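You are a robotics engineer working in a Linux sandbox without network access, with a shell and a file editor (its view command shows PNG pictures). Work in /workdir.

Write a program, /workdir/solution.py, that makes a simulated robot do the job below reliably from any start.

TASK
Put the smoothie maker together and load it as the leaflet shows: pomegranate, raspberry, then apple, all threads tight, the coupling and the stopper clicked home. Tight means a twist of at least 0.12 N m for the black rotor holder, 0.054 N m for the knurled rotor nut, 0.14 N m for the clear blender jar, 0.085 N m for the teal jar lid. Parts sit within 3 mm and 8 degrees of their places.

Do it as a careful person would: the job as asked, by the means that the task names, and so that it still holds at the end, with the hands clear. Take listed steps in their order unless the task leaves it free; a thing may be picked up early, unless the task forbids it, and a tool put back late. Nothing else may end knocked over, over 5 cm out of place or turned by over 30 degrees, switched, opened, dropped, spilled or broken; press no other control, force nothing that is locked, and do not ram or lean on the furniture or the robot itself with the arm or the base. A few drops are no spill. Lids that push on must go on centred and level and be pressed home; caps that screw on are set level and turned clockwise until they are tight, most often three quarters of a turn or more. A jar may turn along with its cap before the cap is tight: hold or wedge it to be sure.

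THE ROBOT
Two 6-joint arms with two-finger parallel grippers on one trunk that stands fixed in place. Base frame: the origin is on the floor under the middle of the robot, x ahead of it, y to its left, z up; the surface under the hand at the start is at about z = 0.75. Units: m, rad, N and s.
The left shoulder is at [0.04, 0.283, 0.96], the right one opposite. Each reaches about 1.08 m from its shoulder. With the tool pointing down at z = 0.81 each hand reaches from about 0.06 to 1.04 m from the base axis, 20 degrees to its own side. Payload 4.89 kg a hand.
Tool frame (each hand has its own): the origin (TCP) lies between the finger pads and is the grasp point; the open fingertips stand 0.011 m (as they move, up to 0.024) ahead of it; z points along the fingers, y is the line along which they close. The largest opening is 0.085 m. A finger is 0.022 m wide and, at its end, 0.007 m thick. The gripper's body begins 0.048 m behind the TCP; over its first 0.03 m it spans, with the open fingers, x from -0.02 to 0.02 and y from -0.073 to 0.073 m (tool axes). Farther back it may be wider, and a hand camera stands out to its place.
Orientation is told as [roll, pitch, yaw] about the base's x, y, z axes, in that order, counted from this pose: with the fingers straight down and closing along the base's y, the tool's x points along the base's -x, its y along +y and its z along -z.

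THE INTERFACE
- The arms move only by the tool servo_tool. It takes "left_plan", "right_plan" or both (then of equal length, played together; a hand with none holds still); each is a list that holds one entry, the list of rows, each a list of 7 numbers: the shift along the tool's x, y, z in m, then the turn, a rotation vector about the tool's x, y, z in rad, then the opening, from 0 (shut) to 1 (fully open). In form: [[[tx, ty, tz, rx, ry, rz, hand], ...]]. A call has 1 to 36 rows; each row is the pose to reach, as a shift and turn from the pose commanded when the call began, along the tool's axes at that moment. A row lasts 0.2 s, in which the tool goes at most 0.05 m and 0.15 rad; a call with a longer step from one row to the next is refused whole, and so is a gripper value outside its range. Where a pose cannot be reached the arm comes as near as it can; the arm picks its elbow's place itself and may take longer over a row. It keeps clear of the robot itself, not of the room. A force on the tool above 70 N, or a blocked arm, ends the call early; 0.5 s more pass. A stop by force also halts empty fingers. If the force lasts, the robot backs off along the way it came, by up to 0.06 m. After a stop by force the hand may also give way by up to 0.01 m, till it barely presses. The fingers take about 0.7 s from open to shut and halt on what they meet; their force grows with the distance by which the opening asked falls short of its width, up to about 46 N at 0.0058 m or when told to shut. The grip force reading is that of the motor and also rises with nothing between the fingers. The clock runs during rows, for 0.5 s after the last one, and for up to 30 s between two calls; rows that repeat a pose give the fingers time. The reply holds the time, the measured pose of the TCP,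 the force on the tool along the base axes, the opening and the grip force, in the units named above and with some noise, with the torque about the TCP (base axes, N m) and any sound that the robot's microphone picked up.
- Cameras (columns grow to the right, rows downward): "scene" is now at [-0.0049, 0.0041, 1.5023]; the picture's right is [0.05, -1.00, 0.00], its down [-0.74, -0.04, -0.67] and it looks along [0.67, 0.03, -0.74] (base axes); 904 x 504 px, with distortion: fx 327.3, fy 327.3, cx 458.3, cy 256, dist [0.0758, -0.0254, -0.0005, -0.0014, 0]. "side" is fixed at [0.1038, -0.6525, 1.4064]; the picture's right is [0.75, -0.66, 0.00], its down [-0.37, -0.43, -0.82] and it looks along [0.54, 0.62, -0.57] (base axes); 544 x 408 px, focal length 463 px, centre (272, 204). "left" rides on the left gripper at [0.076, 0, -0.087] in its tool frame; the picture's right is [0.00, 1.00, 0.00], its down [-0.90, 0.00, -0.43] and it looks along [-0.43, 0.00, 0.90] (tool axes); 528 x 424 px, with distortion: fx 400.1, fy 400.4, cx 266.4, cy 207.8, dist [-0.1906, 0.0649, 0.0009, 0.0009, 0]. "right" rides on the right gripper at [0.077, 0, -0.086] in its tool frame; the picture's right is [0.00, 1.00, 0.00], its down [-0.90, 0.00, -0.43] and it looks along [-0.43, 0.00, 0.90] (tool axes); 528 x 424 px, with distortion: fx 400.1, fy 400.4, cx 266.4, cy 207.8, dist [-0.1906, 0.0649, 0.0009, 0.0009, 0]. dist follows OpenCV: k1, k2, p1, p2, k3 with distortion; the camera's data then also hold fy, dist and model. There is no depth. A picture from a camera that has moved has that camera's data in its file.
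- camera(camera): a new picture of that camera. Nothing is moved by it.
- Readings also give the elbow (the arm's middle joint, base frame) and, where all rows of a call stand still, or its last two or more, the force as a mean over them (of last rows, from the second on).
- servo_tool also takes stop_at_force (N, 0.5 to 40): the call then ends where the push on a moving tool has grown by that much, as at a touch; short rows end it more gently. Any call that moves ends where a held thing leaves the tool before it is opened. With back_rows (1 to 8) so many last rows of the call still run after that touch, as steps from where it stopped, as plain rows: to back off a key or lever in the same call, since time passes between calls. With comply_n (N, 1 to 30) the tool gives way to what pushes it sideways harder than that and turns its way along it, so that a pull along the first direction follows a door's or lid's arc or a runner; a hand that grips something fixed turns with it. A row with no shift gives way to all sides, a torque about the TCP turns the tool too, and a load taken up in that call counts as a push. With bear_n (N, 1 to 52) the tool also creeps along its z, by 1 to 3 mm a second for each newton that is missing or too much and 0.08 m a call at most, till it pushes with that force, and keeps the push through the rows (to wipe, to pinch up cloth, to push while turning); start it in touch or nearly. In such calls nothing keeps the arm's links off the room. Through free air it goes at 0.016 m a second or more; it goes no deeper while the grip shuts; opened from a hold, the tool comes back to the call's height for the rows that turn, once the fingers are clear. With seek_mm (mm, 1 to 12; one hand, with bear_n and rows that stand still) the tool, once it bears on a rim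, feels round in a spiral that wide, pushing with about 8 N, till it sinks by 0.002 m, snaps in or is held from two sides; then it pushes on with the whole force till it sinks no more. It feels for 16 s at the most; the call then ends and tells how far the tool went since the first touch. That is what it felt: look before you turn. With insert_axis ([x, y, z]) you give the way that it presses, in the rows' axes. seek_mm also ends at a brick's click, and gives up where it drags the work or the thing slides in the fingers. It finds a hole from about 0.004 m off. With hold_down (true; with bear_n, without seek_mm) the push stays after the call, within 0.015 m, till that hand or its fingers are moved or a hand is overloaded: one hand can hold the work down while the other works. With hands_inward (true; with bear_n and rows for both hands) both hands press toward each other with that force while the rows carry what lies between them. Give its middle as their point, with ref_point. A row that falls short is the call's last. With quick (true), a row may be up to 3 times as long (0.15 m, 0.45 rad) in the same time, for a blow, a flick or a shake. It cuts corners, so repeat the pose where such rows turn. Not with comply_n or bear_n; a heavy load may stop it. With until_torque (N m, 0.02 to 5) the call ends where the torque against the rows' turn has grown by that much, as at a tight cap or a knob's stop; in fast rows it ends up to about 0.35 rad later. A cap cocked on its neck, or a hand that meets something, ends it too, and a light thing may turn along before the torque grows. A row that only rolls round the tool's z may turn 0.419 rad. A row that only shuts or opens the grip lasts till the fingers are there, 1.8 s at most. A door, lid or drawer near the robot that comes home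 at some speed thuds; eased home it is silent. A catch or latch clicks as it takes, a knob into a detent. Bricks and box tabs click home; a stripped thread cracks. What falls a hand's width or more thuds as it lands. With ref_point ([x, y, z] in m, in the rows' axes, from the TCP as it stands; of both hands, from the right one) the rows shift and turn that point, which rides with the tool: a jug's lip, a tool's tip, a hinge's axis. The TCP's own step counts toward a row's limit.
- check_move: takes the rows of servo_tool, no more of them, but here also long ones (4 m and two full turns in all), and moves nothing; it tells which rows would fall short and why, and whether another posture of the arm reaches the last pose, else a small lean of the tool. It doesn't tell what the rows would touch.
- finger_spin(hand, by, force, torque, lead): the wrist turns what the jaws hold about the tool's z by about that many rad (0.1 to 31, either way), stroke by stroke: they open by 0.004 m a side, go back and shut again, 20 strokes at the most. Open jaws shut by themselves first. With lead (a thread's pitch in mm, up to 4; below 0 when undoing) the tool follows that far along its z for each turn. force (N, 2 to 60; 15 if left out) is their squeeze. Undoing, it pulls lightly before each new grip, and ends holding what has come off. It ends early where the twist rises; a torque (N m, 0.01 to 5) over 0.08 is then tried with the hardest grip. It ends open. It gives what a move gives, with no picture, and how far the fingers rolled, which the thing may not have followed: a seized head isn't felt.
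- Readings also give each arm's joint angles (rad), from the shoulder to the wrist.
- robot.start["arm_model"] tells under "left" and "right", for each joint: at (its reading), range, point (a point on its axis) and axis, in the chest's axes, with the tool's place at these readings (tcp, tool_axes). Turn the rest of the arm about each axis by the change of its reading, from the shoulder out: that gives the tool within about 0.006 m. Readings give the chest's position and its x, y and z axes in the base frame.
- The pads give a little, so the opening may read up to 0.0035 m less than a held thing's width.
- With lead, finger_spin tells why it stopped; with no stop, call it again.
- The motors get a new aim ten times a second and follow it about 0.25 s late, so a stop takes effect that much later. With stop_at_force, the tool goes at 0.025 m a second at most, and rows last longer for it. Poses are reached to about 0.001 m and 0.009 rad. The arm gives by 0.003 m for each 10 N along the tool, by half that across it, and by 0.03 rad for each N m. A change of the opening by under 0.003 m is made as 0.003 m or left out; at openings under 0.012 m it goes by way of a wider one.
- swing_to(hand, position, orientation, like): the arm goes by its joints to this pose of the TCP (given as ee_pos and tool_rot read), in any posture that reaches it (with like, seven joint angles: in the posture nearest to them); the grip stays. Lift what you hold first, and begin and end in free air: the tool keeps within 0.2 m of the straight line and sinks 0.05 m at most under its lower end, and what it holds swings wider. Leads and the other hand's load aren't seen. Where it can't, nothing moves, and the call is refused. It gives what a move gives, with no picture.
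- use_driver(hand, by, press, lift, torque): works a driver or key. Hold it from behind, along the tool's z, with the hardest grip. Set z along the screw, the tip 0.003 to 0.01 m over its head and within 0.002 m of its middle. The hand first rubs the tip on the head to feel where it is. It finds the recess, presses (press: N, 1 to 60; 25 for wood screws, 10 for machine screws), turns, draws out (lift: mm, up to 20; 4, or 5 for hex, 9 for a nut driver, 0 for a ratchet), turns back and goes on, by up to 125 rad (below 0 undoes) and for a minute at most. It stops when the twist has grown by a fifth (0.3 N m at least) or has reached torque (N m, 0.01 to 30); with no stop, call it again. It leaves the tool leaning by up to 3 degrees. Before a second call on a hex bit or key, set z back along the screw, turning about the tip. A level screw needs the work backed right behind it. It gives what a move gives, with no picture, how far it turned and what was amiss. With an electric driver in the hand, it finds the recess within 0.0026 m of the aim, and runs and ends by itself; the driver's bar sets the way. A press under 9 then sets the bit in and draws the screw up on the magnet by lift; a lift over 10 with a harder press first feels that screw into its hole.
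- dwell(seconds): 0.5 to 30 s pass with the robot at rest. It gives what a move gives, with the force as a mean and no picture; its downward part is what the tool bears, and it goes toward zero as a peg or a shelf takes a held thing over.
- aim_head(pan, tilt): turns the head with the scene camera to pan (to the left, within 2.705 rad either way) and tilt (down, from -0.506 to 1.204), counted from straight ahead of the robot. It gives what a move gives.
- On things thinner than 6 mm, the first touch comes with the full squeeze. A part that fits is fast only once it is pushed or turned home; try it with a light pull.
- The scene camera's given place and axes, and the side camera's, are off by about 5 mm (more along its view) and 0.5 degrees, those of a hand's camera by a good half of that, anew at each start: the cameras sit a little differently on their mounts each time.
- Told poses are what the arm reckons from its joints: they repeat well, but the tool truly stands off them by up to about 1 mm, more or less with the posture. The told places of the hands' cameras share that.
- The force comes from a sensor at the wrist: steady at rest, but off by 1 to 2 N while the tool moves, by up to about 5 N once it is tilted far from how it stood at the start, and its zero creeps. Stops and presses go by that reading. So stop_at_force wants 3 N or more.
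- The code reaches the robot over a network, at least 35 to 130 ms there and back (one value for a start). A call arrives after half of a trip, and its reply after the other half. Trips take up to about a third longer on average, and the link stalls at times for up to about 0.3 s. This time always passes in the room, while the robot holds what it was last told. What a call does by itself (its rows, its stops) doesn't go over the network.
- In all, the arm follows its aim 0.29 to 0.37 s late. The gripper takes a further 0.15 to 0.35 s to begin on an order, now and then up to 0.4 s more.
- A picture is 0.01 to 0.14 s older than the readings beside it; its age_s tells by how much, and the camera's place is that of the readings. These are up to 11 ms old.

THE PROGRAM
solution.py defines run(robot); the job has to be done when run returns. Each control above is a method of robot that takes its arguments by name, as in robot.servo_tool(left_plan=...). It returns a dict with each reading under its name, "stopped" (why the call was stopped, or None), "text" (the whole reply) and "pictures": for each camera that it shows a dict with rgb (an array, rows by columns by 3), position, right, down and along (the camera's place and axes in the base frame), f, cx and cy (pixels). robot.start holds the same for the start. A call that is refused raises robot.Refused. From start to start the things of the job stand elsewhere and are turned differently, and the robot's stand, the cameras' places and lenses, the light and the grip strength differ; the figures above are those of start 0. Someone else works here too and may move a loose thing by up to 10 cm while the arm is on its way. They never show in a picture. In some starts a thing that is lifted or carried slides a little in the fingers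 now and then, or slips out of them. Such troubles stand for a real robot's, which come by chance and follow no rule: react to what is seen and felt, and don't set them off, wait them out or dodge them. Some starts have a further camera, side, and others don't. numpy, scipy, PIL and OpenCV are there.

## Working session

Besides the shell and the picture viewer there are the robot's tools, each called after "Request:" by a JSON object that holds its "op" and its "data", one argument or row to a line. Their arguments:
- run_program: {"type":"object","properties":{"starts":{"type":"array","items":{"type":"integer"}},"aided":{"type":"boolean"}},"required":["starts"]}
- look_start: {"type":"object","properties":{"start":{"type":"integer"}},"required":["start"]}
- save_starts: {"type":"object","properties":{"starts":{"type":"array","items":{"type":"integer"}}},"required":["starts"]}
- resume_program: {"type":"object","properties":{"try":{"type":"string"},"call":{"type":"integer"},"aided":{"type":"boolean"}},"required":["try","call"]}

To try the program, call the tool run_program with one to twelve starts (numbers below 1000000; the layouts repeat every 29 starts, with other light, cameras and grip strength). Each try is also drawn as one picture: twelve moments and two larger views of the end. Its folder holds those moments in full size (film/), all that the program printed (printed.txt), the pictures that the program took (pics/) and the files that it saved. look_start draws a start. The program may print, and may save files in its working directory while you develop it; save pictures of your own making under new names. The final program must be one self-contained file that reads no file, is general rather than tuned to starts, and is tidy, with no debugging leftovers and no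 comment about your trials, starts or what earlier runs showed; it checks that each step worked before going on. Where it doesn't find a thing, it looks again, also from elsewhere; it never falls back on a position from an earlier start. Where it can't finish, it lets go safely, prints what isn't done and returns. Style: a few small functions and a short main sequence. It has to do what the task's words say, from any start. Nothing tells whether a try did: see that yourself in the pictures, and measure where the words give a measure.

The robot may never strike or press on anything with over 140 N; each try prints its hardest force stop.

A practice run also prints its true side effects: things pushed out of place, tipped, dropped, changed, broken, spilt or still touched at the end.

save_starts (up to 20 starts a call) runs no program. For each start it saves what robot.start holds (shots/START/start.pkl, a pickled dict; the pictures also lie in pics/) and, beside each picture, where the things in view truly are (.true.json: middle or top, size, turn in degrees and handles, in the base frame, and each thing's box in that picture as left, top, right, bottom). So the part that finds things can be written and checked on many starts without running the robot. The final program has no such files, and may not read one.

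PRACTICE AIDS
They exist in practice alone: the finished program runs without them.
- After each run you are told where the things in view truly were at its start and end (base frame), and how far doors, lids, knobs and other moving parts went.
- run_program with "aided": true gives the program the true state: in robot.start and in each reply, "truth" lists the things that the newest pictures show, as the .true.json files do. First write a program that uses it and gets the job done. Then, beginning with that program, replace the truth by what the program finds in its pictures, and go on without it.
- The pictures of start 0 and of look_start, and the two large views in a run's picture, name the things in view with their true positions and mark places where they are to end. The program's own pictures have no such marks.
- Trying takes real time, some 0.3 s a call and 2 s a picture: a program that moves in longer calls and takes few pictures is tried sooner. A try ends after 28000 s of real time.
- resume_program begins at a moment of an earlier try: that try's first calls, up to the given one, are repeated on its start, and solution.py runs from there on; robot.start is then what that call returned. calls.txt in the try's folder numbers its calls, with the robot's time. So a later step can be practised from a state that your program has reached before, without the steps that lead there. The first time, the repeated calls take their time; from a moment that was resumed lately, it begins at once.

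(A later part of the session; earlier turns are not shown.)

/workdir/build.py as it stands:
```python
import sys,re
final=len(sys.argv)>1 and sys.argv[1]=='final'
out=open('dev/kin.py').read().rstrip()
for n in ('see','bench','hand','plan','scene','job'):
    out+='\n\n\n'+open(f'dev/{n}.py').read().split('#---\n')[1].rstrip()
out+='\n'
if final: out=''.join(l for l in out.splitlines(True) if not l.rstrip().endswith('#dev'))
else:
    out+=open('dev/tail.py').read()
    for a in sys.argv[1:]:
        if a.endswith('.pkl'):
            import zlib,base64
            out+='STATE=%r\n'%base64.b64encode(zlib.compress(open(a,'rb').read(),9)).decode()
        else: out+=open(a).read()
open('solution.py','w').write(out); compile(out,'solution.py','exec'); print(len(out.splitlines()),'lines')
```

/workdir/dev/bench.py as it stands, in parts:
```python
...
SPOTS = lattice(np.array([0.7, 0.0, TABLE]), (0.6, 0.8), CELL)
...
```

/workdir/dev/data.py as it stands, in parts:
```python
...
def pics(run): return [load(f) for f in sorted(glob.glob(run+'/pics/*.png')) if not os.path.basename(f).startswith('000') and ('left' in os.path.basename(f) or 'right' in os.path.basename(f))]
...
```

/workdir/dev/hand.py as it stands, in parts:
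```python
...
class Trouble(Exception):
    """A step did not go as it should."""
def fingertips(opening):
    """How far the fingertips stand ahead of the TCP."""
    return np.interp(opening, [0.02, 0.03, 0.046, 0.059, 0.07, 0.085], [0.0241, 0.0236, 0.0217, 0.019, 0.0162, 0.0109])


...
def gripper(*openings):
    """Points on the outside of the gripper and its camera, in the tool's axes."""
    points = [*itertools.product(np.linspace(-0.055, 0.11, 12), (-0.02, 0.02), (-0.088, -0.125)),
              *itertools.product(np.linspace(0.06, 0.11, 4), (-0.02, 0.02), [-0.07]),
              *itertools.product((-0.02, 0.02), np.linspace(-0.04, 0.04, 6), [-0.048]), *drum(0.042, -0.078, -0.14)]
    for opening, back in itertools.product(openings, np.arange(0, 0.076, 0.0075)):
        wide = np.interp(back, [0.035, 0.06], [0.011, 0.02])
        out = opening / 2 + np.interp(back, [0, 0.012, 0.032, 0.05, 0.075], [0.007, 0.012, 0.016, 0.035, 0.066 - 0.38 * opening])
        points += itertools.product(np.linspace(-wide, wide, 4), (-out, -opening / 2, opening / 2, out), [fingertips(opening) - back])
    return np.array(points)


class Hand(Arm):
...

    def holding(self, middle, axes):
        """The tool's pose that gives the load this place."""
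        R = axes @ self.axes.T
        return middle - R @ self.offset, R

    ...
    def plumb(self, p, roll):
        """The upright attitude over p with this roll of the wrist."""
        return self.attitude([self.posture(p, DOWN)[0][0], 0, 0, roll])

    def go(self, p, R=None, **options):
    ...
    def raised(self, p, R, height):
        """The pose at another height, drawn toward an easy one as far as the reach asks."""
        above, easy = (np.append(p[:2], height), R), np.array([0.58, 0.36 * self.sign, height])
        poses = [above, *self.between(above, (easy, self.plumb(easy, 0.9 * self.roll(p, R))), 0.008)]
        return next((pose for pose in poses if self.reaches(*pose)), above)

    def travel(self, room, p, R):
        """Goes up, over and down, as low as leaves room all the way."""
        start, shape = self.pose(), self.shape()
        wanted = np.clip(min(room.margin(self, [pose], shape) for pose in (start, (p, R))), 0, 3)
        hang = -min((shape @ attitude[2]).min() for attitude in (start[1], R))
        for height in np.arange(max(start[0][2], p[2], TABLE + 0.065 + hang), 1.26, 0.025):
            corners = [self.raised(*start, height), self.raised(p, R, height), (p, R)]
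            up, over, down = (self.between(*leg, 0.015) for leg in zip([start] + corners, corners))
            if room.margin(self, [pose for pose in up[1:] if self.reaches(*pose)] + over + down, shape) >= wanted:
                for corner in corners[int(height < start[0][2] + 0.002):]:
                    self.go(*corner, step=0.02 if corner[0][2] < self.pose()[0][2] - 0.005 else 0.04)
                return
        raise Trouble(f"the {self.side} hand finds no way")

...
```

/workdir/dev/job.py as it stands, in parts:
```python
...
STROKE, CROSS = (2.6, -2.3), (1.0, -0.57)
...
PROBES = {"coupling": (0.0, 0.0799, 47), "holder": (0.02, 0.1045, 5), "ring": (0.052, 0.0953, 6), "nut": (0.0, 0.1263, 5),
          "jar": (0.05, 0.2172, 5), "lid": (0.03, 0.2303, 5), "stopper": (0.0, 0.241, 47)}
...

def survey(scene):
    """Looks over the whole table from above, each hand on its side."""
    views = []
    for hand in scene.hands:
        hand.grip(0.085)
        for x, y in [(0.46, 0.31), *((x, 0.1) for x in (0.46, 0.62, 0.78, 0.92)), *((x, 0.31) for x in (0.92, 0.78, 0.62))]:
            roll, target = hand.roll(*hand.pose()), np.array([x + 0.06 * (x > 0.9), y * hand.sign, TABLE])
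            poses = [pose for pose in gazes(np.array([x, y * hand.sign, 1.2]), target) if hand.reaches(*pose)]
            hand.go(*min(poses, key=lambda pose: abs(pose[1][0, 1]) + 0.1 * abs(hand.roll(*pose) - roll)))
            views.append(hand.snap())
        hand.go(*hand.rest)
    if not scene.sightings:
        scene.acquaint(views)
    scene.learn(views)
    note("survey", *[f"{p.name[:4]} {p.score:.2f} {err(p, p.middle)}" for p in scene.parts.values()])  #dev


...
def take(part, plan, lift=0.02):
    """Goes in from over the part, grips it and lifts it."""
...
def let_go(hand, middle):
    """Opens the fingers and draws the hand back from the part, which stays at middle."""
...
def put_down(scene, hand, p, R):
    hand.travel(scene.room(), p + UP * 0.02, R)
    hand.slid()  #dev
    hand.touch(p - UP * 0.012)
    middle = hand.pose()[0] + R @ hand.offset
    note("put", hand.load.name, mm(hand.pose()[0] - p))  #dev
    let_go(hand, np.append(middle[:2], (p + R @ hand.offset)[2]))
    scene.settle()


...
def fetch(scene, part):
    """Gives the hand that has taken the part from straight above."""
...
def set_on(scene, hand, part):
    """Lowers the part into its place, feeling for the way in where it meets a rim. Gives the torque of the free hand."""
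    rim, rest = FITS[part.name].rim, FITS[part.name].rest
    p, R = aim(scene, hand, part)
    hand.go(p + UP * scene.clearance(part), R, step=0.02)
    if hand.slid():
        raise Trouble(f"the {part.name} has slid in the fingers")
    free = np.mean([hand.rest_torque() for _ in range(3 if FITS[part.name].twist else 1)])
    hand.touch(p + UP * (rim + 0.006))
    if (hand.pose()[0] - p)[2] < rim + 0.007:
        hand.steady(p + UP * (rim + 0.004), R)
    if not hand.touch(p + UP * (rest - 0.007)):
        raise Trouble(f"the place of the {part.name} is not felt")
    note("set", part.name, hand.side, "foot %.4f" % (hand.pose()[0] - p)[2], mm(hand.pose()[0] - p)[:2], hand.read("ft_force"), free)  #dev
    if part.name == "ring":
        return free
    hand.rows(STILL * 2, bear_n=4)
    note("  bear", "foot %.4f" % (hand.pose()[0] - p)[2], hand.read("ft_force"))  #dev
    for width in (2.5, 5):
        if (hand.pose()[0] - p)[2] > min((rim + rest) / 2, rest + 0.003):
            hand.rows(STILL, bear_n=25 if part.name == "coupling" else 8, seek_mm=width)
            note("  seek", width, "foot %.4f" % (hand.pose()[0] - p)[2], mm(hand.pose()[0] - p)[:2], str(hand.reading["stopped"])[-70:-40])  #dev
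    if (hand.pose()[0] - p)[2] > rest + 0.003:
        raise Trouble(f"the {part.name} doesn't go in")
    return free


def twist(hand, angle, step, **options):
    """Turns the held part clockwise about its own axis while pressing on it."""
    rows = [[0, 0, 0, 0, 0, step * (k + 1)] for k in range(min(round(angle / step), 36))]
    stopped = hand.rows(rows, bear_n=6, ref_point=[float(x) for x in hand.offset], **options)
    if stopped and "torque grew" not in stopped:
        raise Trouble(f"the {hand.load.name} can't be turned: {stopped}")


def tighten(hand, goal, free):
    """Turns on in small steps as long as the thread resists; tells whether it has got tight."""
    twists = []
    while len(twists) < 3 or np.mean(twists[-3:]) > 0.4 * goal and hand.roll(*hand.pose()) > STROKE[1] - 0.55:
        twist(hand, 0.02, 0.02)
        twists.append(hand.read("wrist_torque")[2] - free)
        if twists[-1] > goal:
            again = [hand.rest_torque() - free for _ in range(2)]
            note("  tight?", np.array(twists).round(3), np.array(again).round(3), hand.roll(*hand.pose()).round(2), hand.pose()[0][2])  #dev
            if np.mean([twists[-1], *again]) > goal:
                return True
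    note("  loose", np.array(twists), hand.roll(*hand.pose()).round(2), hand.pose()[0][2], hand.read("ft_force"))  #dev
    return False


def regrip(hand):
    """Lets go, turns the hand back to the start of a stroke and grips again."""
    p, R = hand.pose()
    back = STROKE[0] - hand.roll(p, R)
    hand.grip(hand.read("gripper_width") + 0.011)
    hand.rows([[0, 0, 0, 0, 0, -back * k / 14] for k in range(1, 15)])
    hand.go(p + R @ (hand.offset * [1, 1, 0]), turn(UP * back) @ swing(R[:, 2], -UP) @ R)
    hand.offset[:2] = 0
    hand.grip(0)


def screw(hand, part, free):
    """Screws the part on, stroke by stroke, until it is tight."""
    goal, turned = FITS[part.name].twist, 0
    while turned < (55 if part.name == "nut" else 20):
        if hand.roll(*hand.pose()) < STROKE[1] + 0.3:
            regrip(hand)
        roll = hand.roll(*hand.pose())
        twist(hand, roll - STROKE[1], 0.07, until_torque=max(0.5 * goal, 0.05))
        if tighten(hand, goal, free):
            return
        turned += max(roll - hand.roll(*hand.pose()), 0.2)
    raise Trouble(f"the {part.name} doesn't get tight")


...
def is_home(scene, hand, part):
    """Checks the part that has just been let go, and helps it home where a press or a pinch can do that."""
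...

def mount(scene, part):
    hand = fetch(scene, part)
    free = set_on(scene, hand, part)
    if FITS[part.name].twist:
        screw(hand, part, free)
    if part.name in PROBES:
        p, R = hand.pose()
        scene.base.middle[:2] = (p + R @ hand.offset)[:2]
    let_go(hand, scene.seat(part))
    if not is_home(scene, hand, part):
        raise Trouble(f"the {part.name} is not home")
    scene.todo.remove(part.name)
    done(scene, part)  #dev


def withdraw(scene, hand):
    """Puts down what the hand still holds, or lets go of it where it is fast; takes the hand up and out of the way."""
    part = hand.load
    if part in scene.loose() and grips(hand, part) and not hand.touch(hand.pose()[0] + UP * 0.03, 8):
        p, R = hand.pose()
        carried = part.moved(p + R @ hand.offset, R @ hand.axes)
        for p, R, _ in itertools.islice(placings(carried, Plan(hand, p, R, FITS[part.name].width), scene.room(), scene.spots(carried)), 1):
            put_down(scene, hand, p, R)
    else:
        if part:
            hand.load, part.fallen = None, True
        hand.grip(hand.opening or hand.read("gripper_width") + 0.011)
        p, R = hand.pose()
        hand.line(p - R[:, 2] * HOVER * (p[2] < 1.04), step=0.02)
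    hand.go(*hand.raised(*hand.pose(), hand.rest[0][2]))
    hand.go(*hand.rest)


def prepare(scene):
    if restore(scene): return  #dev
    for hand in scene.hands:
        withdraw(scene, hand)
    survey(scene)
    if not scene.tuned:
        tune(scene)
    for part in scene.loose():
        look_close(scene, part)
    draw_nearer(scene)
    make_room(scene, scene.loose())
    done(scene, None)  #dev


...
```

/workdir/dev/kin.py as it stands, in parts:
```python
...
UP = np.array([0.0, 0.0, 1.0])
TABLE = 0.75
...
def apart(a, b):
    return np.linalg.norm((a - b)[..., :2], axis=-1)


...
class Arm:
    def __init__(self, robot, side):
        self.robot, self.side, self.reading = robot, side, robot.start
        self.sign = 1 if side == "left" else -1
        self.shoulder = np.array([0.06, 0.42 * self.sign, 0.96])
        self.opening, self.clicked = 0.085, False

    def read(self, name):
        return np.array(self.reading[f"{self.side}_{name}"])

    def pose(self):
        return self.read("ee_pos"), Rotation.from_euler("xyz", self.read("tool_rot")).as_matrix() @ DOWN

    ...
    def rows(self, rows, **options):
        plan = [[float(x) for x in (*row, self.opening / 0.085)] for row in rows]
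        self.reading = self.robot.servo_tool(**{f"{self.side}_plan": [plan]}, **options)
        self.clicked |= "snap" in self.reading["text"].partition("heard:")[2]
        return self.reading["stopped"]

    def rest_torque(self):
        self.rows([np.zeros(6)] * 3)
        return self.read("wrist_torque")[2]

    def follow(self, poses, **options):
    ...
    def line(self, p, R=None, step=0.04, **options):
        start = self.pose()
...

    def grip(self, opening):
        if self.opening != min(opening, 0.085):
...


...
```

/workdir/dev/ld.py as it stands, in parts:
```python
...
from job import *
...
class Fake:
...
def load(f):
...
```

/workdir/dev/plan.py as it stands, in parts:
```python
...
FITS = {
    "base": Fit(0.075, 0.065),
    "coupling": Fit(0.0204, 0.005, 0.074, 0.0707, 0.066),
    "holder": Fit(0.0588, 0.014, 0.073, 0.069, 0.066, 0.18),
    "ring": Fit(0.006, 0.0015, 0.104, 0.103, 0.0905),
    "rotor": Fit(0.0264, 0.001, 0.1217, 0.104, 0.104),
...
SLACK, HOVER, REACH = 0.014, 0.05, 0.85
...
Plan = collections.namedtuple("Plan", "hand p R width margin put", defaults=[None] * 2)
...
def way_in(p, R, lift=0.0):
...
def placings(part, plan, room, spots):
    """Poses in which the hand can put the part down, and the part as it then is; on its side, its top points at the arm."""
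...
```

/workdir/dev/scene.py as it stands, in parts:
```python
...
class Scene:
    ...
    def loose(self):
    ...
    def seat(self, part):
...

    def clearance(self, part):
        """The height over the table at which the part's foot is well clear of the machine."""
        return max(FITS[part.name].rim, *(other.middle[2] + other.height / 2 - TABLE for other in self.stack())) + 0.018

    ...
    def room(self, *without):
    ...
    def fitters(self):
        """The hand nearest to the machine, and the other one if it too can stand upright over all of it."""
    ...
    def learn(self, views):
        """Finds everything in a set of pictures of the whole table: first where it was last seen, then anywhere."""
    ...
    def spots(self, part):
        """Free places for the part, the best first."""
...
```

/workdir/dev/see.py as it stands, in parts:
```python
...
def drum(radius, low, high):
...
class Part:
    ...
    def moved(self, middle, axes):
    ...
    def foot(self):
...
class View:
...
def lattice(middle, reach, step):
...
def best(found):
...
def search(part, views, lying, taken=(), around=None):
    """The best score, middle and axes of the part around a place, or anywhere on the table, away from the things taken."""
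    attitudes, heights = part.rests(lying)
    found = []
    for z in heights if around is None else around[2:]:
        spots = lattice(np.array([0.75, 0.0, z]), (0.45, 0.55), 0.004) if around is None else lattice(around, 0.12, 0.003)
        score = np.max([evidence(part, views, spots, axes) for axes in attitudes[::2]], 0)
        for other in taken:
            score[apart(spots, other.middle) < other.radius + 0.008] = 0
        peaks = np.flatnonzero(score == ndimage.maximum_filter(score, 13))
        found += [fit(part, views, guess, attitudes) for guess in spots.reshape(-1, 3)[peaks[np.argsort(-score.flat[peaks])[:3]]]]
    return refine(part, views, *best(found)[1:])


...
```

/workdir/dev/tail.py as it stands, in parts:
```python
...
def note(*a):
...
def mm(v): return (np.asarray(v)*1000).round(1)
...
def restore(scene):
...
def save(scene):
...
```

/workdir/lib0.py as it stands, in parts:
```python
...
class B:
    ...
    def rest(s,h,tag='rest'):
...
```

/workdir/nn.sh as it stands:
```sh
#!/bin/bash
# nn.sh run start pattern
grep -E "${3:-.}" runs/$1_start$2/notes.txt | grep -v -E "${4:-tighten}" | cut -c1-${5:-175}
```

```bash
cd /workdir; grep -h -E "sought|again" runs/0[45]*/notes.txt runs/060*/notes.txt | awk '{print $4,$5,$6,$7,$8,$9,$10}' | grep sought | head -20; cd dev; cat > t19.py <<'E'
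import sys,glob,os,pickle; sys.path.insert(0,'/workdir/dev')
import builtins; builtins.note=lambda *a:None; builtins.err=builtins.tilt=builtins.mm=lambda *a:""
from data import *
from ld import *
for d in sys.argv[1:]:
    st=int(d.split('start')[1])%29; sc,_=load(f'/workdir/lay/{st}.pkl'); H={h.side:h for h in sc.hands}
    P=sorted(pics('/workdir/runs/'+d),key=lambda x:int(x['file'].split('/')[-1].split('_')[0]))[:16]
    V=[View(x,H[x['side']].eye) for x in P]; out=''
    for p in sc.loose():
        taken=[sc.base]+sc.loose()
        s=[search(p,V,l,taken) for l in {False,bool(p.leans)}]; b=best(s)
        out+=' %s %.2f/%.2f%s'%(p.name[:3],b[0],p.score,'L' if abs(b[2][2,2])<.7 else '')
    print(st,out,flush=True)
E
export OMP_NUM_THREADS=1; (timeout 550 python3 t19.py 054_start1 054_start6 054_start10 054_start12 > /tmp/a.txt 2>&1 & timeout 550 python3 t19.py 060_start16 060_start20 054_start23 059_start28 > /tmp/b.txt 2>&1; wait); cat /tmp/a.txt /tmp/b.txt
```

```text
sought ring 0.11 True [0.8291,-0.4051,0.7794] e[139.1,-309.1,-70.6] 14
sought jar 0.47 True [0.4322,0.0654,0.7794] e[0.2,-0.6,-0.6] 90
sought lid 0.62 False [0.5994,0.0005,0.7605] e[1.4,0.5,0.5] 0
sought rotor 0.31 False [0.6224,0.0244,0.755] e[-0.6,-0.6,0.0] 180
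sought raspberry 0.63 False [0.5348,-0.0983,0.763] e[-0.2,1.7,0.0] 0
sought raspberry 0.71 False [0.653,-0.1359,0.763] e[0.0,2.1,0.0] 180
sought lid 0.70 False [0.564,0.2312,0.7605] e[0.0,-0.8,0.5] 0
sought jar 0.32 True [0.5652,0.405,0.7794] e[-0.8,-1.0,0.4] 90
sought coupling 0.57 False [0.6862,-0.0152,0.757] e[1.2,-0.2,0.0] 180
sought jar 0.51 False [0.619,0.3189,0.811] e[0.0,-0.1,-0.0] 0
sought coupling 0.23 True [1.1746,-0.0542,0.7602] e[887.6,-295.2,-9.8] 90
sought coupling 0.24 True [1.1717,-0.0545,0.7602] e[884.7,-295.5,-9.8] 90
sought coupling 0.23 True [1.1729,-0.0535,0.7602] e[885.9,-294.5,-9.8] 90
sought coupling 0.59 True [0.4307,0.3256,0.7602] e[-2.3,0.6,0.2] 90
sought coupling 0.61 True [0.7169,-0.0414,0.7602] e[-0.1,-0.4,0.2] 90
1  cou 0.05/0.59L hol 0.21/0.58L rin 0.07/0.46 rot 0.23/0.35 nut 0.22/0.47L jar 0.32/0.53L pom 0.19/0.63L ras 0.17/0.70L app 0.21/0.61L lid 0.44/0.68L sto 0.33/0.65L
6  cou 0.05/0.59L hol 0.27/0.63L rin 0.07/0.45 rot 0.23/0.38 nut 0.30/0.48 jar 0.32/0.56L pom 0.20/0.53L ras 0.15/0.72L app 0.13/0.64L lid 0.40/0.71L sto 0.32/0.64L
10  cou 0.06/0.64L hol 0.27/0.63L rin 0.05/0.48 rot 0.21/0.35 nut 0.33/0.47L jar 0.26/0.47L pom 0.17/0.64L ras 0.17/0.61L app 0.15/0.52L lid 0.39/0.69L sto 0.34/0.66L
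12  cou 0.05/0.61L hol 0.22/0.58L rin 0.05/0.48 rot 0.21/0.36 nut 0.26/0.51L jar 0.28/0.48L pom 0.17/0.62L ras 0.19/0.70L app 0.19/0.56L lid 0.35/0.65L sto 0.32/0.64L
16  cou 0.06/0.61L hol 0.25/0.60L rin 0.08/0.43 rot 0.22/0.32 nut 0.25/0.50L jar 0.22/0.38L pom 0.20/0.57L ras 0.19/0.70L app 0.12/0.61L lid 0.37/0.65L sto 0.32/0.65L
20  cou 0.22/0.63L hol 0.21/0.47L rin 0.06/0.43 rot 0.21/0.34 nut 0.27/0.54L jar 0.34/0.59L pom 0.18/0.57L ras 0.14/0.73L app 0.21/0.54L lid 0.41/0.70L sto 0.35/0.64L
23  cou 0.05/0.67L hol 0.21/0.58L rin 0.07/0.47 rot 0.24/0.39 nut 0.38/0.51L jar 0.18/0.46L pom 0.21/0.46L ras 0.14/0.62L app 0.26/0.56L lid 0.38/0.70L sto 0.33/0.66L
28  cou 0.05/0.64L hol 0.25/0.60L rin 0.08/0.47 rot 0.23/0.41 nut 0.23/0.46 jar 0.32/0.56L pom 0.18/0.65L ras 0.19/0.71L app 0.19/0.57L lid 0.42/0.70L sto 0.34/0.66L
```

```bash
cd /workdir; ./nn.sh 060 20 "DROP|MOVED|>>|TROUBLE" | head -8; tail -c 1500 runs/060_start20/printed.txt; cd dev; python3 - <<'E'
from ld import *
import glob
for f in sorted(glob.glob('/workdir/lay/*.pkl'))[::2]:
    sc,_=load(f); P=SPOTS[sc.top]; print(f[-6:],P.min(0)[:2].round(2),P.max(0)[:2].round(2),end=' | ')
E
```

```text
[78 t194 p24] MOVED rotor [-2.0,1.0,0.0] tilt 0 last seen 77 at [0.793, 0.105, 0.771]
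[161 t347 p39] >> ['heard: thud']
[162 t347 p40] DROP coupling h 0.23 tilt 90 [-284.6,118.0,-209.5]
[162 t347 p40] TROUBLE dropped for practice ['mount', 'set_on', 'aim']
[206 t421 p56] TROUBLE the coupling is not to be seen ['prepare', 'survey', 'learn']
[247 t491 p72] TROUBLE the coupling is not to be seen ['prepare', 'survey', 'learn']
[288 t562 p88] TROUBLE the coupling is not to be seen ['prepare', 'survey', 'learn']
Trouble: dropped for practice
Trouble: the coupling is not to be seen
Trouble: the coupling is not to be seen
Trouble: the coupling is not to be seen
Not done: coupling, holder, ring, rotor, nut, jar, pomegranate, raspberry, apple, lid, stopper
/0.pkl [ 0.31 -0.65] [1.1  0.25] | 10.pkl [ 0.31 -0.64] [1.1  0.25] | 12.pkl [ 0.36 -0.64] [1.15 0.25] | 16.pkl [ 0.36 -0.63] [1.09 0.4 ] | /2.pkl [ 0.36 -0.65] [1.15 0.31] | 21.pkl [ 0.41 -0.7 ] [1.2 0.3] | 24.pkl [ 0.36 -0.64] [1.15 0.35] | 28.pkl [ 0.36 -0.64] [1.15 0.3 ] | /4.pkl [ 0.41 -0.63] [1.19 0.4 ] | /6.pkl [ 0.36 -0.64] [1.15 0.35] | /8.pkl [ 0.41 -0.64] [1.2 0.2] | 
```

View /workdir/runs/060_start20/film.png

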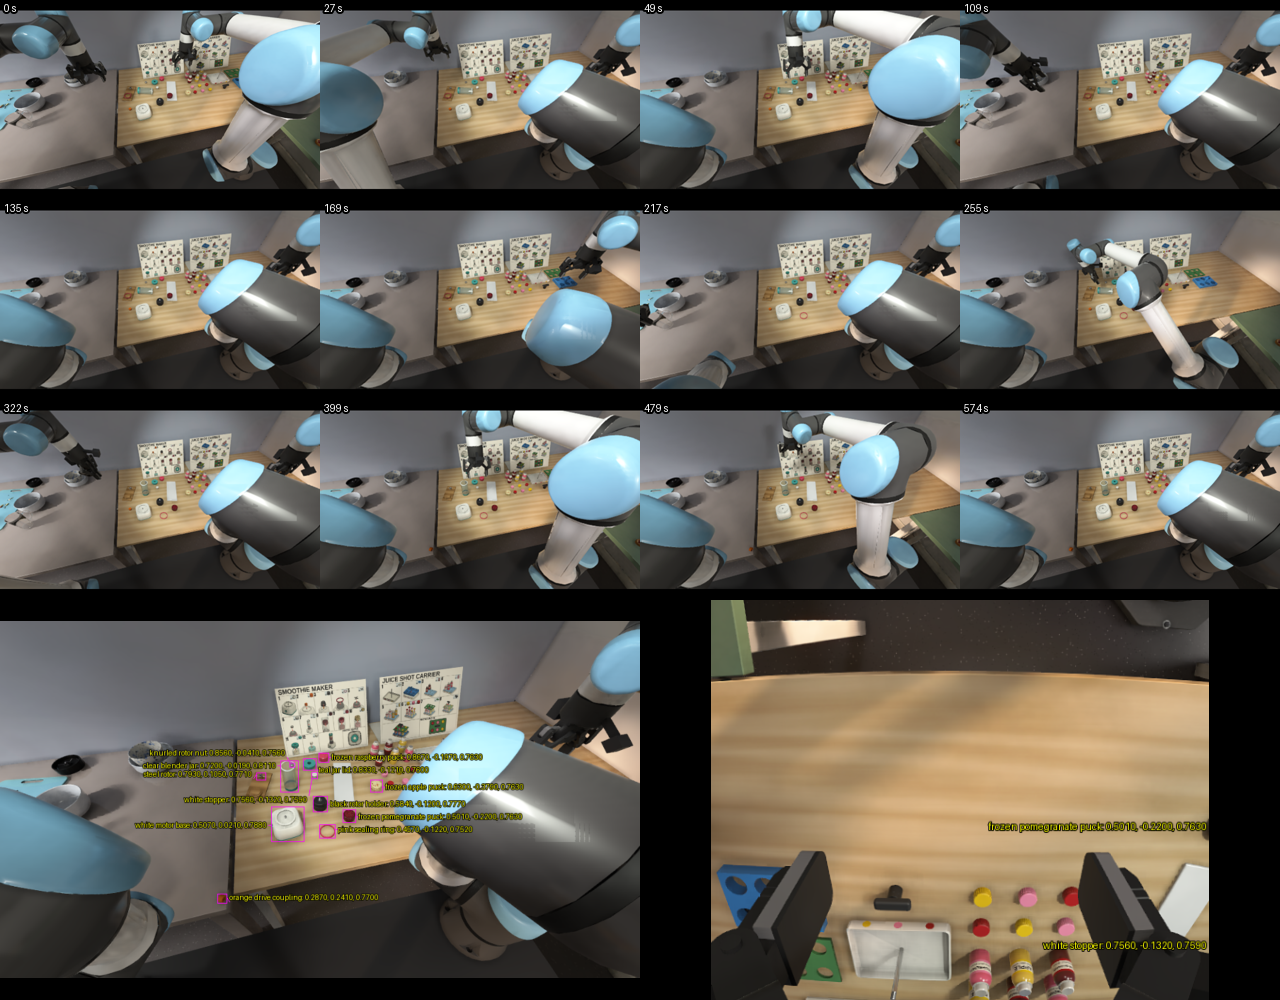

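```bash
cd /workdir; ./nn.sh 060 7 "MOVED|>>|TROUBLE|hover" | tail -12; N=$(grep "fingers met" runs/060_start7/notes.txt | head -1 | sed 's/^\[\([0-9]*\).*/\1/'); awk -v n=$N '$1>=n-1 && $1<=n' runs/060_start7/log.txt | cut -c1-330; ./nn.sh 059 7 "MOVED|TROUBLE" | tail; for N in 471 500; do awk -v n=$N '$1>=n-1 && $1<=n' runs/059_start7/log.txt | cut -c1-200; done
```

```text
[334 t628 p81] hover coupling right m 4 tilt 0.700 score 0.82 [-0.6,0.6,0.0] e[-1.2,-0.5,0.2]
[359 t669 p86] hover coupling right m 4 tilt 0.580 score 0.67 [-0.3,0.6,0.0] e[-0.6,-0.3,0.0]
[381 t709 p90] hover coupling right m 3 tilt 0.700 score 0.78 [-0.6,0.0,0.0] e[-0.6,-0.7,0.2]
[383 t710 p90] MOVED holder [4.0,-1.0,0.0] tilt 0 last seen 382 at [0.585, 0.019, 0.777]
[383 t714 p90] TROUBLE the fingers met something beside the coupling ['prepare', 'make_room', 'take']
[432 t807 p108] hover coupling right m 3 tilt 0.700 score 0.81 [-0.9,0.3,0.0] e[-0.7,-0.9,0.2]
[434 t808 p108] MOVED holder [2.0,-2.0,0.0] tilt 0 last seen 433 at [0.587, 0.017, 0.777]
[453 t842 p112] hover coupling right m 4 tilt 0.000 score 0.78 [0.0,0.3,0.0] e[-0.1,-1.3,0.0]
[475 t876 p115] >> ['the right tool went since the first touch: [0.0012, 0.0007, -0.0032]', 'stopped in row 4 (right hand): it sank and bears again, or is held from two sides;
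[487 t891 p115] >> ['heard: snap']
[488 t892 p115] TROUBLE the right hand was stopped: it fell short ['mount', 'is_home', '<genexpr>', 'probe', 'go']
[531 t965 p131] TROUBLE no way to take the coupling ['prepare', 'make_room', 'next_errand']
382 servo_  t709.8 n1 g34 R [0.6357,-0.0152,0.8117] [-0.002,0.78,2.613] F[0.0,0.3,-1.6] T[-0.11,-0.12,0.0] w0.0348 
383 servo_ stop_at_force=6 t713.9 n17 g34 R [0.6632,-0.0299,0.7812] [-0.004,0.771,2.613] F[0.2,0.7,-1.3] T[-0.13,-0.1,-0.04] w0.0348 ["stopped in row 17 (right hand): the force on the tool changed by as much as was asked; the commanded pose now lies on the row's line, as far along as the tool got"]
[422 t767 p92] TROUBLE the right hand was stopped: stopped in row 3 (right hand): the held thing left the tool; the commanded pose is now the measured one ['take', 'go']
[471 t860 p100] TROUBLE the fingers met something beside the coupling ['take']
[500 t914 p105] TROUBLE the fingers met something beside the nut ['take']
470 servo_  t855.9 n1 g34 R [0.6344,-0.0183,0.8125] [-0.002,0.779,2.622] F[-0.1,0.9,-0.6] T[-0.11,-0.05,-0.05] w0.0348 
471 servo_ stop_at_force=6 t860.0 n17 g34 R [0.6622,-0.0346,0.7819] [-0.004,0.771,2.62] F[1.1,1.7,1.6] T[-0.08,0.16,-0.19] w0.0348 ["stopped in row 17 (right hand): the force on the tool changed by as
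499 servo_  t910.9 n1 g35 R [0.7045,-0.1635,0.8168] [0.0,-0.62,2.353] F[1.6,-1.2,0.0] T[0.13,0.2,0.01] w0.0348 
500 servo_ stop_at_force=6 t914.2 n17 g35 R [0.6909,-0.1484,0.7912] [0.002,-0.62,2.349] F[1.4,-1.2,1.3] T[0.09,0.14,-0.01] w0.0348 ["stopped in row 14 (right hand): the force on the tool changed by as
```

```bash
cd /workdir && python3 - <<'E'
def sub(f,*pairs):
    s=open(f).read()
    for a,b in pairs:
        assert s.count(a)==1,(f,a)
        s=s.replace(a,b)
    open(f,'w').write(s)
sub('dev/hand.py',
('''    points = [*itertools.product(np.linspace(-0.055, 0.11, 12), (-0.02, 0.02), (-0.088, -0.125)),
              *itertools.product(np.linspace(0.06, 0.11, 4), (-0.02, 0.02), [-0.07]),
              *itertools.product((-0.02, 0.02), np.linspace(-0.04, 0.04, 6), [-0.048]), *drum(0.042, -0.078, -0.14)]
''','''    across = np.linspace(-0.02, 0.02, 5)
    points = [*itertools.product(np.linspace(-0.055, 0.11, 17), across, (-0.08, -0.1, -0.125)),
              *itertools.product(np.linspace(0.06, 0.11, 6), across, [-0.07]),
              *itertools.product(across, np.linspace(-0.04, 0.04, 9), [-0.048]), *drum(0.042, -0.078, -0.14), *drum(0.042, -0.095, -0.115)]
'''),
('''        points += itertools.product(np.linspace(-wide, wide, 4), (-out, -opening / 2, opening / 2, out), [fingertips(opening) - back])
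''','''        sides = np.outer((1, -1), np.linspace(opening / 2, out, 3)).flat
        points += itertools.product(np.linspace(-wide, wide, 4), sides, [fingertips(opening) - back])
'''),
('''        for height in np.arange(max(start[0][2], p[2], TABLE + 0.065 + hang), 1.26, 0.025):
''','''        heights = np.arange(max(start[0][2], p[2], TABLE + 0.065 + hang), 1.26, 0.025)
        for least, height in itertools.product((wanted, min(wanted, 1)), heights):
'''),
('''+ over + down, shape) >= wanted:''','''+ over + down, shape) >= least:'''),
)
sub('dev/kin.py',
('''        self.opening, self.clicked = 0.085, False
''','''        self.opening, self.clicked, self.idle = 0.085, False, 0.0
'''),
('''    def rest_torque(self):
        self.rows([np.zeros(6)] * 3)
        return self.read("wrist_torque")[2]
''','''    def torque(self):
        return self.read("wrist_torque")[2] - self.idle

    def rest_torque(self):
        self.rows([np.zeros(6)] * 3)
        return self.torque()

    def tare(self):
        self.idle += np.mean([self.rest_torque() for _ in range(3)])
'''))
sub('dev/see.py',
('lattice(np.array([0.75, 0.0, z]), (0.45, 0.55), 0.004)','lattice(np.array([0.75, 0.0, z]), (0.45, 0.7), 0.004)'))
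sub('dev/scene.py',
('''    def clearance(self, part):''','''    def seated(self, part):
        return part.middle is not None and apart(part.middle, self.base.middle) < 0.01

    def clearance(self, part):'''))
sub('dev/job.py',
('''def survey(scene):
    """Looks over the whole table from above, each hand on its side."""
    views = []
''','''def survey(scene, wide):
    """Looks over the table from above, each hand on its side."""
    views, inner = [], [(0.46, 0.31), (0.46, 0.1), (0.62, 0.1), (0.78, 0.1), (0.92, 0.1), (0.92, 0.31), (0.78, 0.31), (0.62, 0.31)]
'''),
('''[(0.46, 0.31), *((x, 0.1) for x in (0.46, 0.62, 0.78, 0.92)), *((x, 0.31) for x in (0.92, 0.78, 0.62))]:''','''inner + [(0.88, 0.54), (0.68, 0.54), (0.48, 0.54)] * wide:'''),
('''feeling for the way in where it meets a rim. Gives the torque of the free hand."""''','''feeling for the way in where it meets a rim."""'''),
('''    free = np.mean([hand.rest_torque() for _ in range(3 if FITS[part.name].twist else 1)])
''','''    hand.tare()
'''),
('hand.read("ft_force"), free)  #dev','hand.read("ft_force"), hand.idle)  #dev'),
('''    if part.name == "ring":
        return free
''','''    if part.name == "ring":
        return
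'''),
('''doesn't go in")
    return free
''','''doesn't go in")


def regain(scene, part):
    """Brings a hand back over a part that has stayed on the machine, and takes hold of it if it has a thread."""
    hand, (width, tips, _, rest, home, thread) = scene.fitters()[0], FITS[part.name]
    part.middle, part.axes = scene.seat(part) + UP * (rest - home), np.eye(3)
    p = np.append(part.middle[:2], part.foot() + tips + fingertips(width))
    plan = Plan(hand, p, hand.plumb(p, STROKE[0]), width)
    hand.grip(width + SLACK)
    hand.travel(scene.room(), *way_in(p, plan.R)[-1])
    if thread:
        hand.tare()
        take(part, plan, 0)
    return hand
'''),
('def tighten(hand, goal, free):','def tighten(hand, goal):'),
('twists.append(hand.read("wrist_torque")[2] - free)','twists.append(hand.torque())'),
('[hand.rest_torque() - free for _ in range(2)]','[hand.rest_torque() for _ in range(2)]'),
('def screw(hand, part, free):','def screw(hand, part):'),
('if tighten(hand, goal, free):','if tighten(hand, goal):'),
('''def mount(scene, part):
    hand = fetch(scene, part)
    free = set_on(scene, hand, part)
    if FITS[part.name].twist:
        screw(hand, part, free)
    if part.name in PROBES:
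        p, R = hand.pose()
        scene.base.middle[:2] = (p + R @ hand.offset)[:2]
    let_go(hand, scene.seat(part))
    if not is_home(scene, hand, part):
        raise Trouble(f"the {part.name} is not home")
''','''def make_fast(scene, hand, part):
    """Takes a part that has been set on the rest of its way, lets go of it and checks it."""
    if FITS[part.name].twist:
        screw(hand, part)
    if hand.load:
        if part.name in PROBES:
            scene.base.middle[:2] = hand.carried().middle[:2]
        let_go(hand, scene.seat(part))
    part.middle = scene.seat(part)
    if not is_home(scene, hand, part):
        part.middle = None if part.fallen else part.middle
        part.fallen = True
        raise Trouble(f"the {part.name} is not home")
'''),
('''        p, R = hand.pose()
        carried = part.moved(p + R @ hand.offset, R @ hand.axes)
        for p, R, _ in itertools.islice(placings(carried, Plan(hand, p, R, FITS[part.name].width), scene.room(), scene.spots(carried)), 1):
''','''        carried, plan = hand.carried(), Plan(hand, *hand.pose(), FITS[part.name].width)
        for p, R, _ in itertools.islice(placings(carried, plan, scene.room(), scene.spots(carried)), 1):
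'''),
('''            hand.load, part.fallen = None, True
''','''            hand.load, part.middle, part.fallen = None, hand.carried().middle, True
'''),
('''    hand.go(*hand.raised(*hand.pose(), hand.rest[0][2]))
''','''    hand.line(*hand.raised(*hand.pose(), hand.rest[0][2]))
'''),
('''def prepare(scene):
    if restore(scene): return  #dev
    for hand in scene.hands:
        withdraw(scene, hand)
    survey(scene)
''','''def prepare(scene, again):
    if restore(scene): return  #dev
    for hand in scene.hands:
        withdraw(scene, hand)
    for part in filter(scene.seated, scene.loose()[:1]):
        make_fast(scene, regain(scene, part), part)
        withdraw(scene, scene.fitters()[0])
    survey(scene, wide=again)
'''),
('''            prepare(scene)
            for part in scene.loose():
                mount(scene, part)
''','''            prepare(scene, again=bool(troubles))
            for part in scene.loose():
                hand = fetch(scene, part)
                set_on(scene, hand, part)
                make_fast(scene, hand, part)
'''),
('''    middle = hand.pose()[0] + R @ hand.offset
    note("put", hand.load.name, mm(hand.pose()[0] - p))  #dev
    let_go(hand, np.append(middle[:2], (p + R @ hand.offset)[2]))
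''','''    note("put", hand.load.name, mm(hand.pose()[0] - p))  #dev
    let_go(hand, np.append(hand.carried().middle[:2], (p + R @ hand.offset)[2]))
'''),
)
sub('dev/hand.py',('''    def holding(self, middle, axes):''','''    def carried(self):
        """The load where it now is."""
        p, R = self.pose()
        return self.load.moved(p + R @ self.offset, R @ self.axes)

    def holding(self, middle, axes):'''))
E
grep -n "fallen" dev/*.py | grep -v "^dev/t\|^dev/sim\|^dev/x" | cut -c1-170
```

```text
dev/job.py:71:    if part.fallen and part.name in FACES:
dev/job.py:345:        part.middle = None if part.fallen else part.middle
dev/job.py:346:        part.fallen = True
dev/job.py:361:            hand.load, part.middle, part.fallen = None, hand.carried().middle, True
dev/scene.py:77:            found = (0,) if part.middle is None or part.fallen else refine(part, views, part.middle, part.axes)
dev/scene.py:120:        """Tells from a close picture how a fallen part has come to rest. Which end of a lying one is its top stays open."""
dev/scene.py:127:        part.fallen = part.lies()
dev/see.py:50:        self.score, self.middle, self.axes, self.fallen = 0.0, None, np.eye(3), False
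```

```bash
cd /workdir && cat > sub.py <<'E'
def sub(f,*pairs):
    f='/workdir/dev/'+f+'.py'; s=open(f).read()
    for a,b in pairs:
        assert s.count(a)==1,(f,a,s.count(a))
        s=s.replace(a,b)
    open(f,'w').write(s)
E
python3 - <<'E'
from sub import sub
sub('job',
('''        part.middle = None if part.fallen else part.middle
        part.fallen = True
''',''),
('''def prepare(scene, again):
    if restore(scene): return  #dev
    for hand in scene.hands:
        withdraw(scene, hand)
    for part in filter(scene.seated, scene.loose()[:1]):
        make_fast(scene, regain(scene, part), part)
        withdraw(scene, scene.fitters()[0])
    survey(scene, wide=again)
''','''def recover(scene, part):
    """Finishes a part that was left on the machine. If that fails, it has to be sought on the table."""
    try:
        make_fast(scene, regain(scene, part), part)
    except Trouble:
        part.middle, part.fallen = None, True
        raise


def prepare(scene, again):
    survey(scene, wide=again)
'''),
('''def run(robot):''','''def assemble(scene, again):
    if restore(scene): return go_on(scene)  #dev
    for hand in scene.hands:
        withdraw(scene, hand)
    if scene.seated(scene.loose()[0]):
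        return recover(scene, scene.loose()[0])
    prepare(scene, again)
    go_on(scene)  #dev
def go_on(scene):  #dev
    for part in scene.loose():
        hand = fetch(scene, part)
        set_on(scene, hand, part)
        make_fast(scene, hand, part)


def run(robot):'''),
('''            prepare(scene, again=bool(troubles))
            for part in scene.loose():
                hand = fetch(scene, part)
                set_on(scene, hand, part)
                make_fast(scene, hand, part)
''','''            assemble(scene, again=bool(troubles))
'''),
('''    scene.learn(views)
''','''    scene.learn(views)
    save(scene)  #dev
'''))
E
python3 build.py; cd dev;  export OMP_NUM_THREADS=1; (timeout 560 python3 sim.py n 5 0 1 2 3 4 5 6 7 8 9 10 > /tmp/a.txt 2>&1 & timeout 560 python3 sim.py n 5 11 12 14 16 19 20 21 23 24 26 28 > /tmp/b.txt 2>&1; wait); cat /tmp/a.txt /tmp/b.txt | grep -E "FAIL|/[123]|Err" | cut -c1-200
```

```text
1349 lines
3 8s ring:l30/4 appl:r0/4 jar:r36/2 ...........
4 9s base:l0/4 ring:l30/4 pome:r0/4 rasp:r0/4 jar:r46/3 ...........
9 13s ring:l30/4 pome:r0/4 rasp:r0/4 appl:l0/4 jar:l21/3 jar:l40/4 ...........
11 10s coup:l10/4 ring:l30/4 roto:l0/4 pome:r0/4 jar:r40/3 ...........
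12 10s ring:l30/4 roto:l0/4 appl:r10/3 jar:l29/4 jar:r40/4 ...........
14 12s ring:l30/4 roto:l0/4 nut:l45/4 rasp:r0/4 appl:r10/3 lid:l0/4 jar:r10/4 ...........
19 11s hold:l0/4 ring:l30/4 roto:l0/4 nut:r10/3 appl:r0/4 jar:l37/4 ...........
23 15s base:r0/4 coup:l0/4 hold:l0/4 ring:l30/4 roto:l0/4 rasp:r19/3 stop:l0/4 jar:l30/4 jar:l36/4 roto:l0/3 ...........
24 13s base:r0/4 coup:l10/4 hold:l10/4 ring:l30/4 roto:l0/4 nut:r10/3 rasp:l0/4 jar:l36/4 ...........
26 9s ring:l30/4 roto:l10/4 jar:l40/4 coup:r0/1 ...........
```

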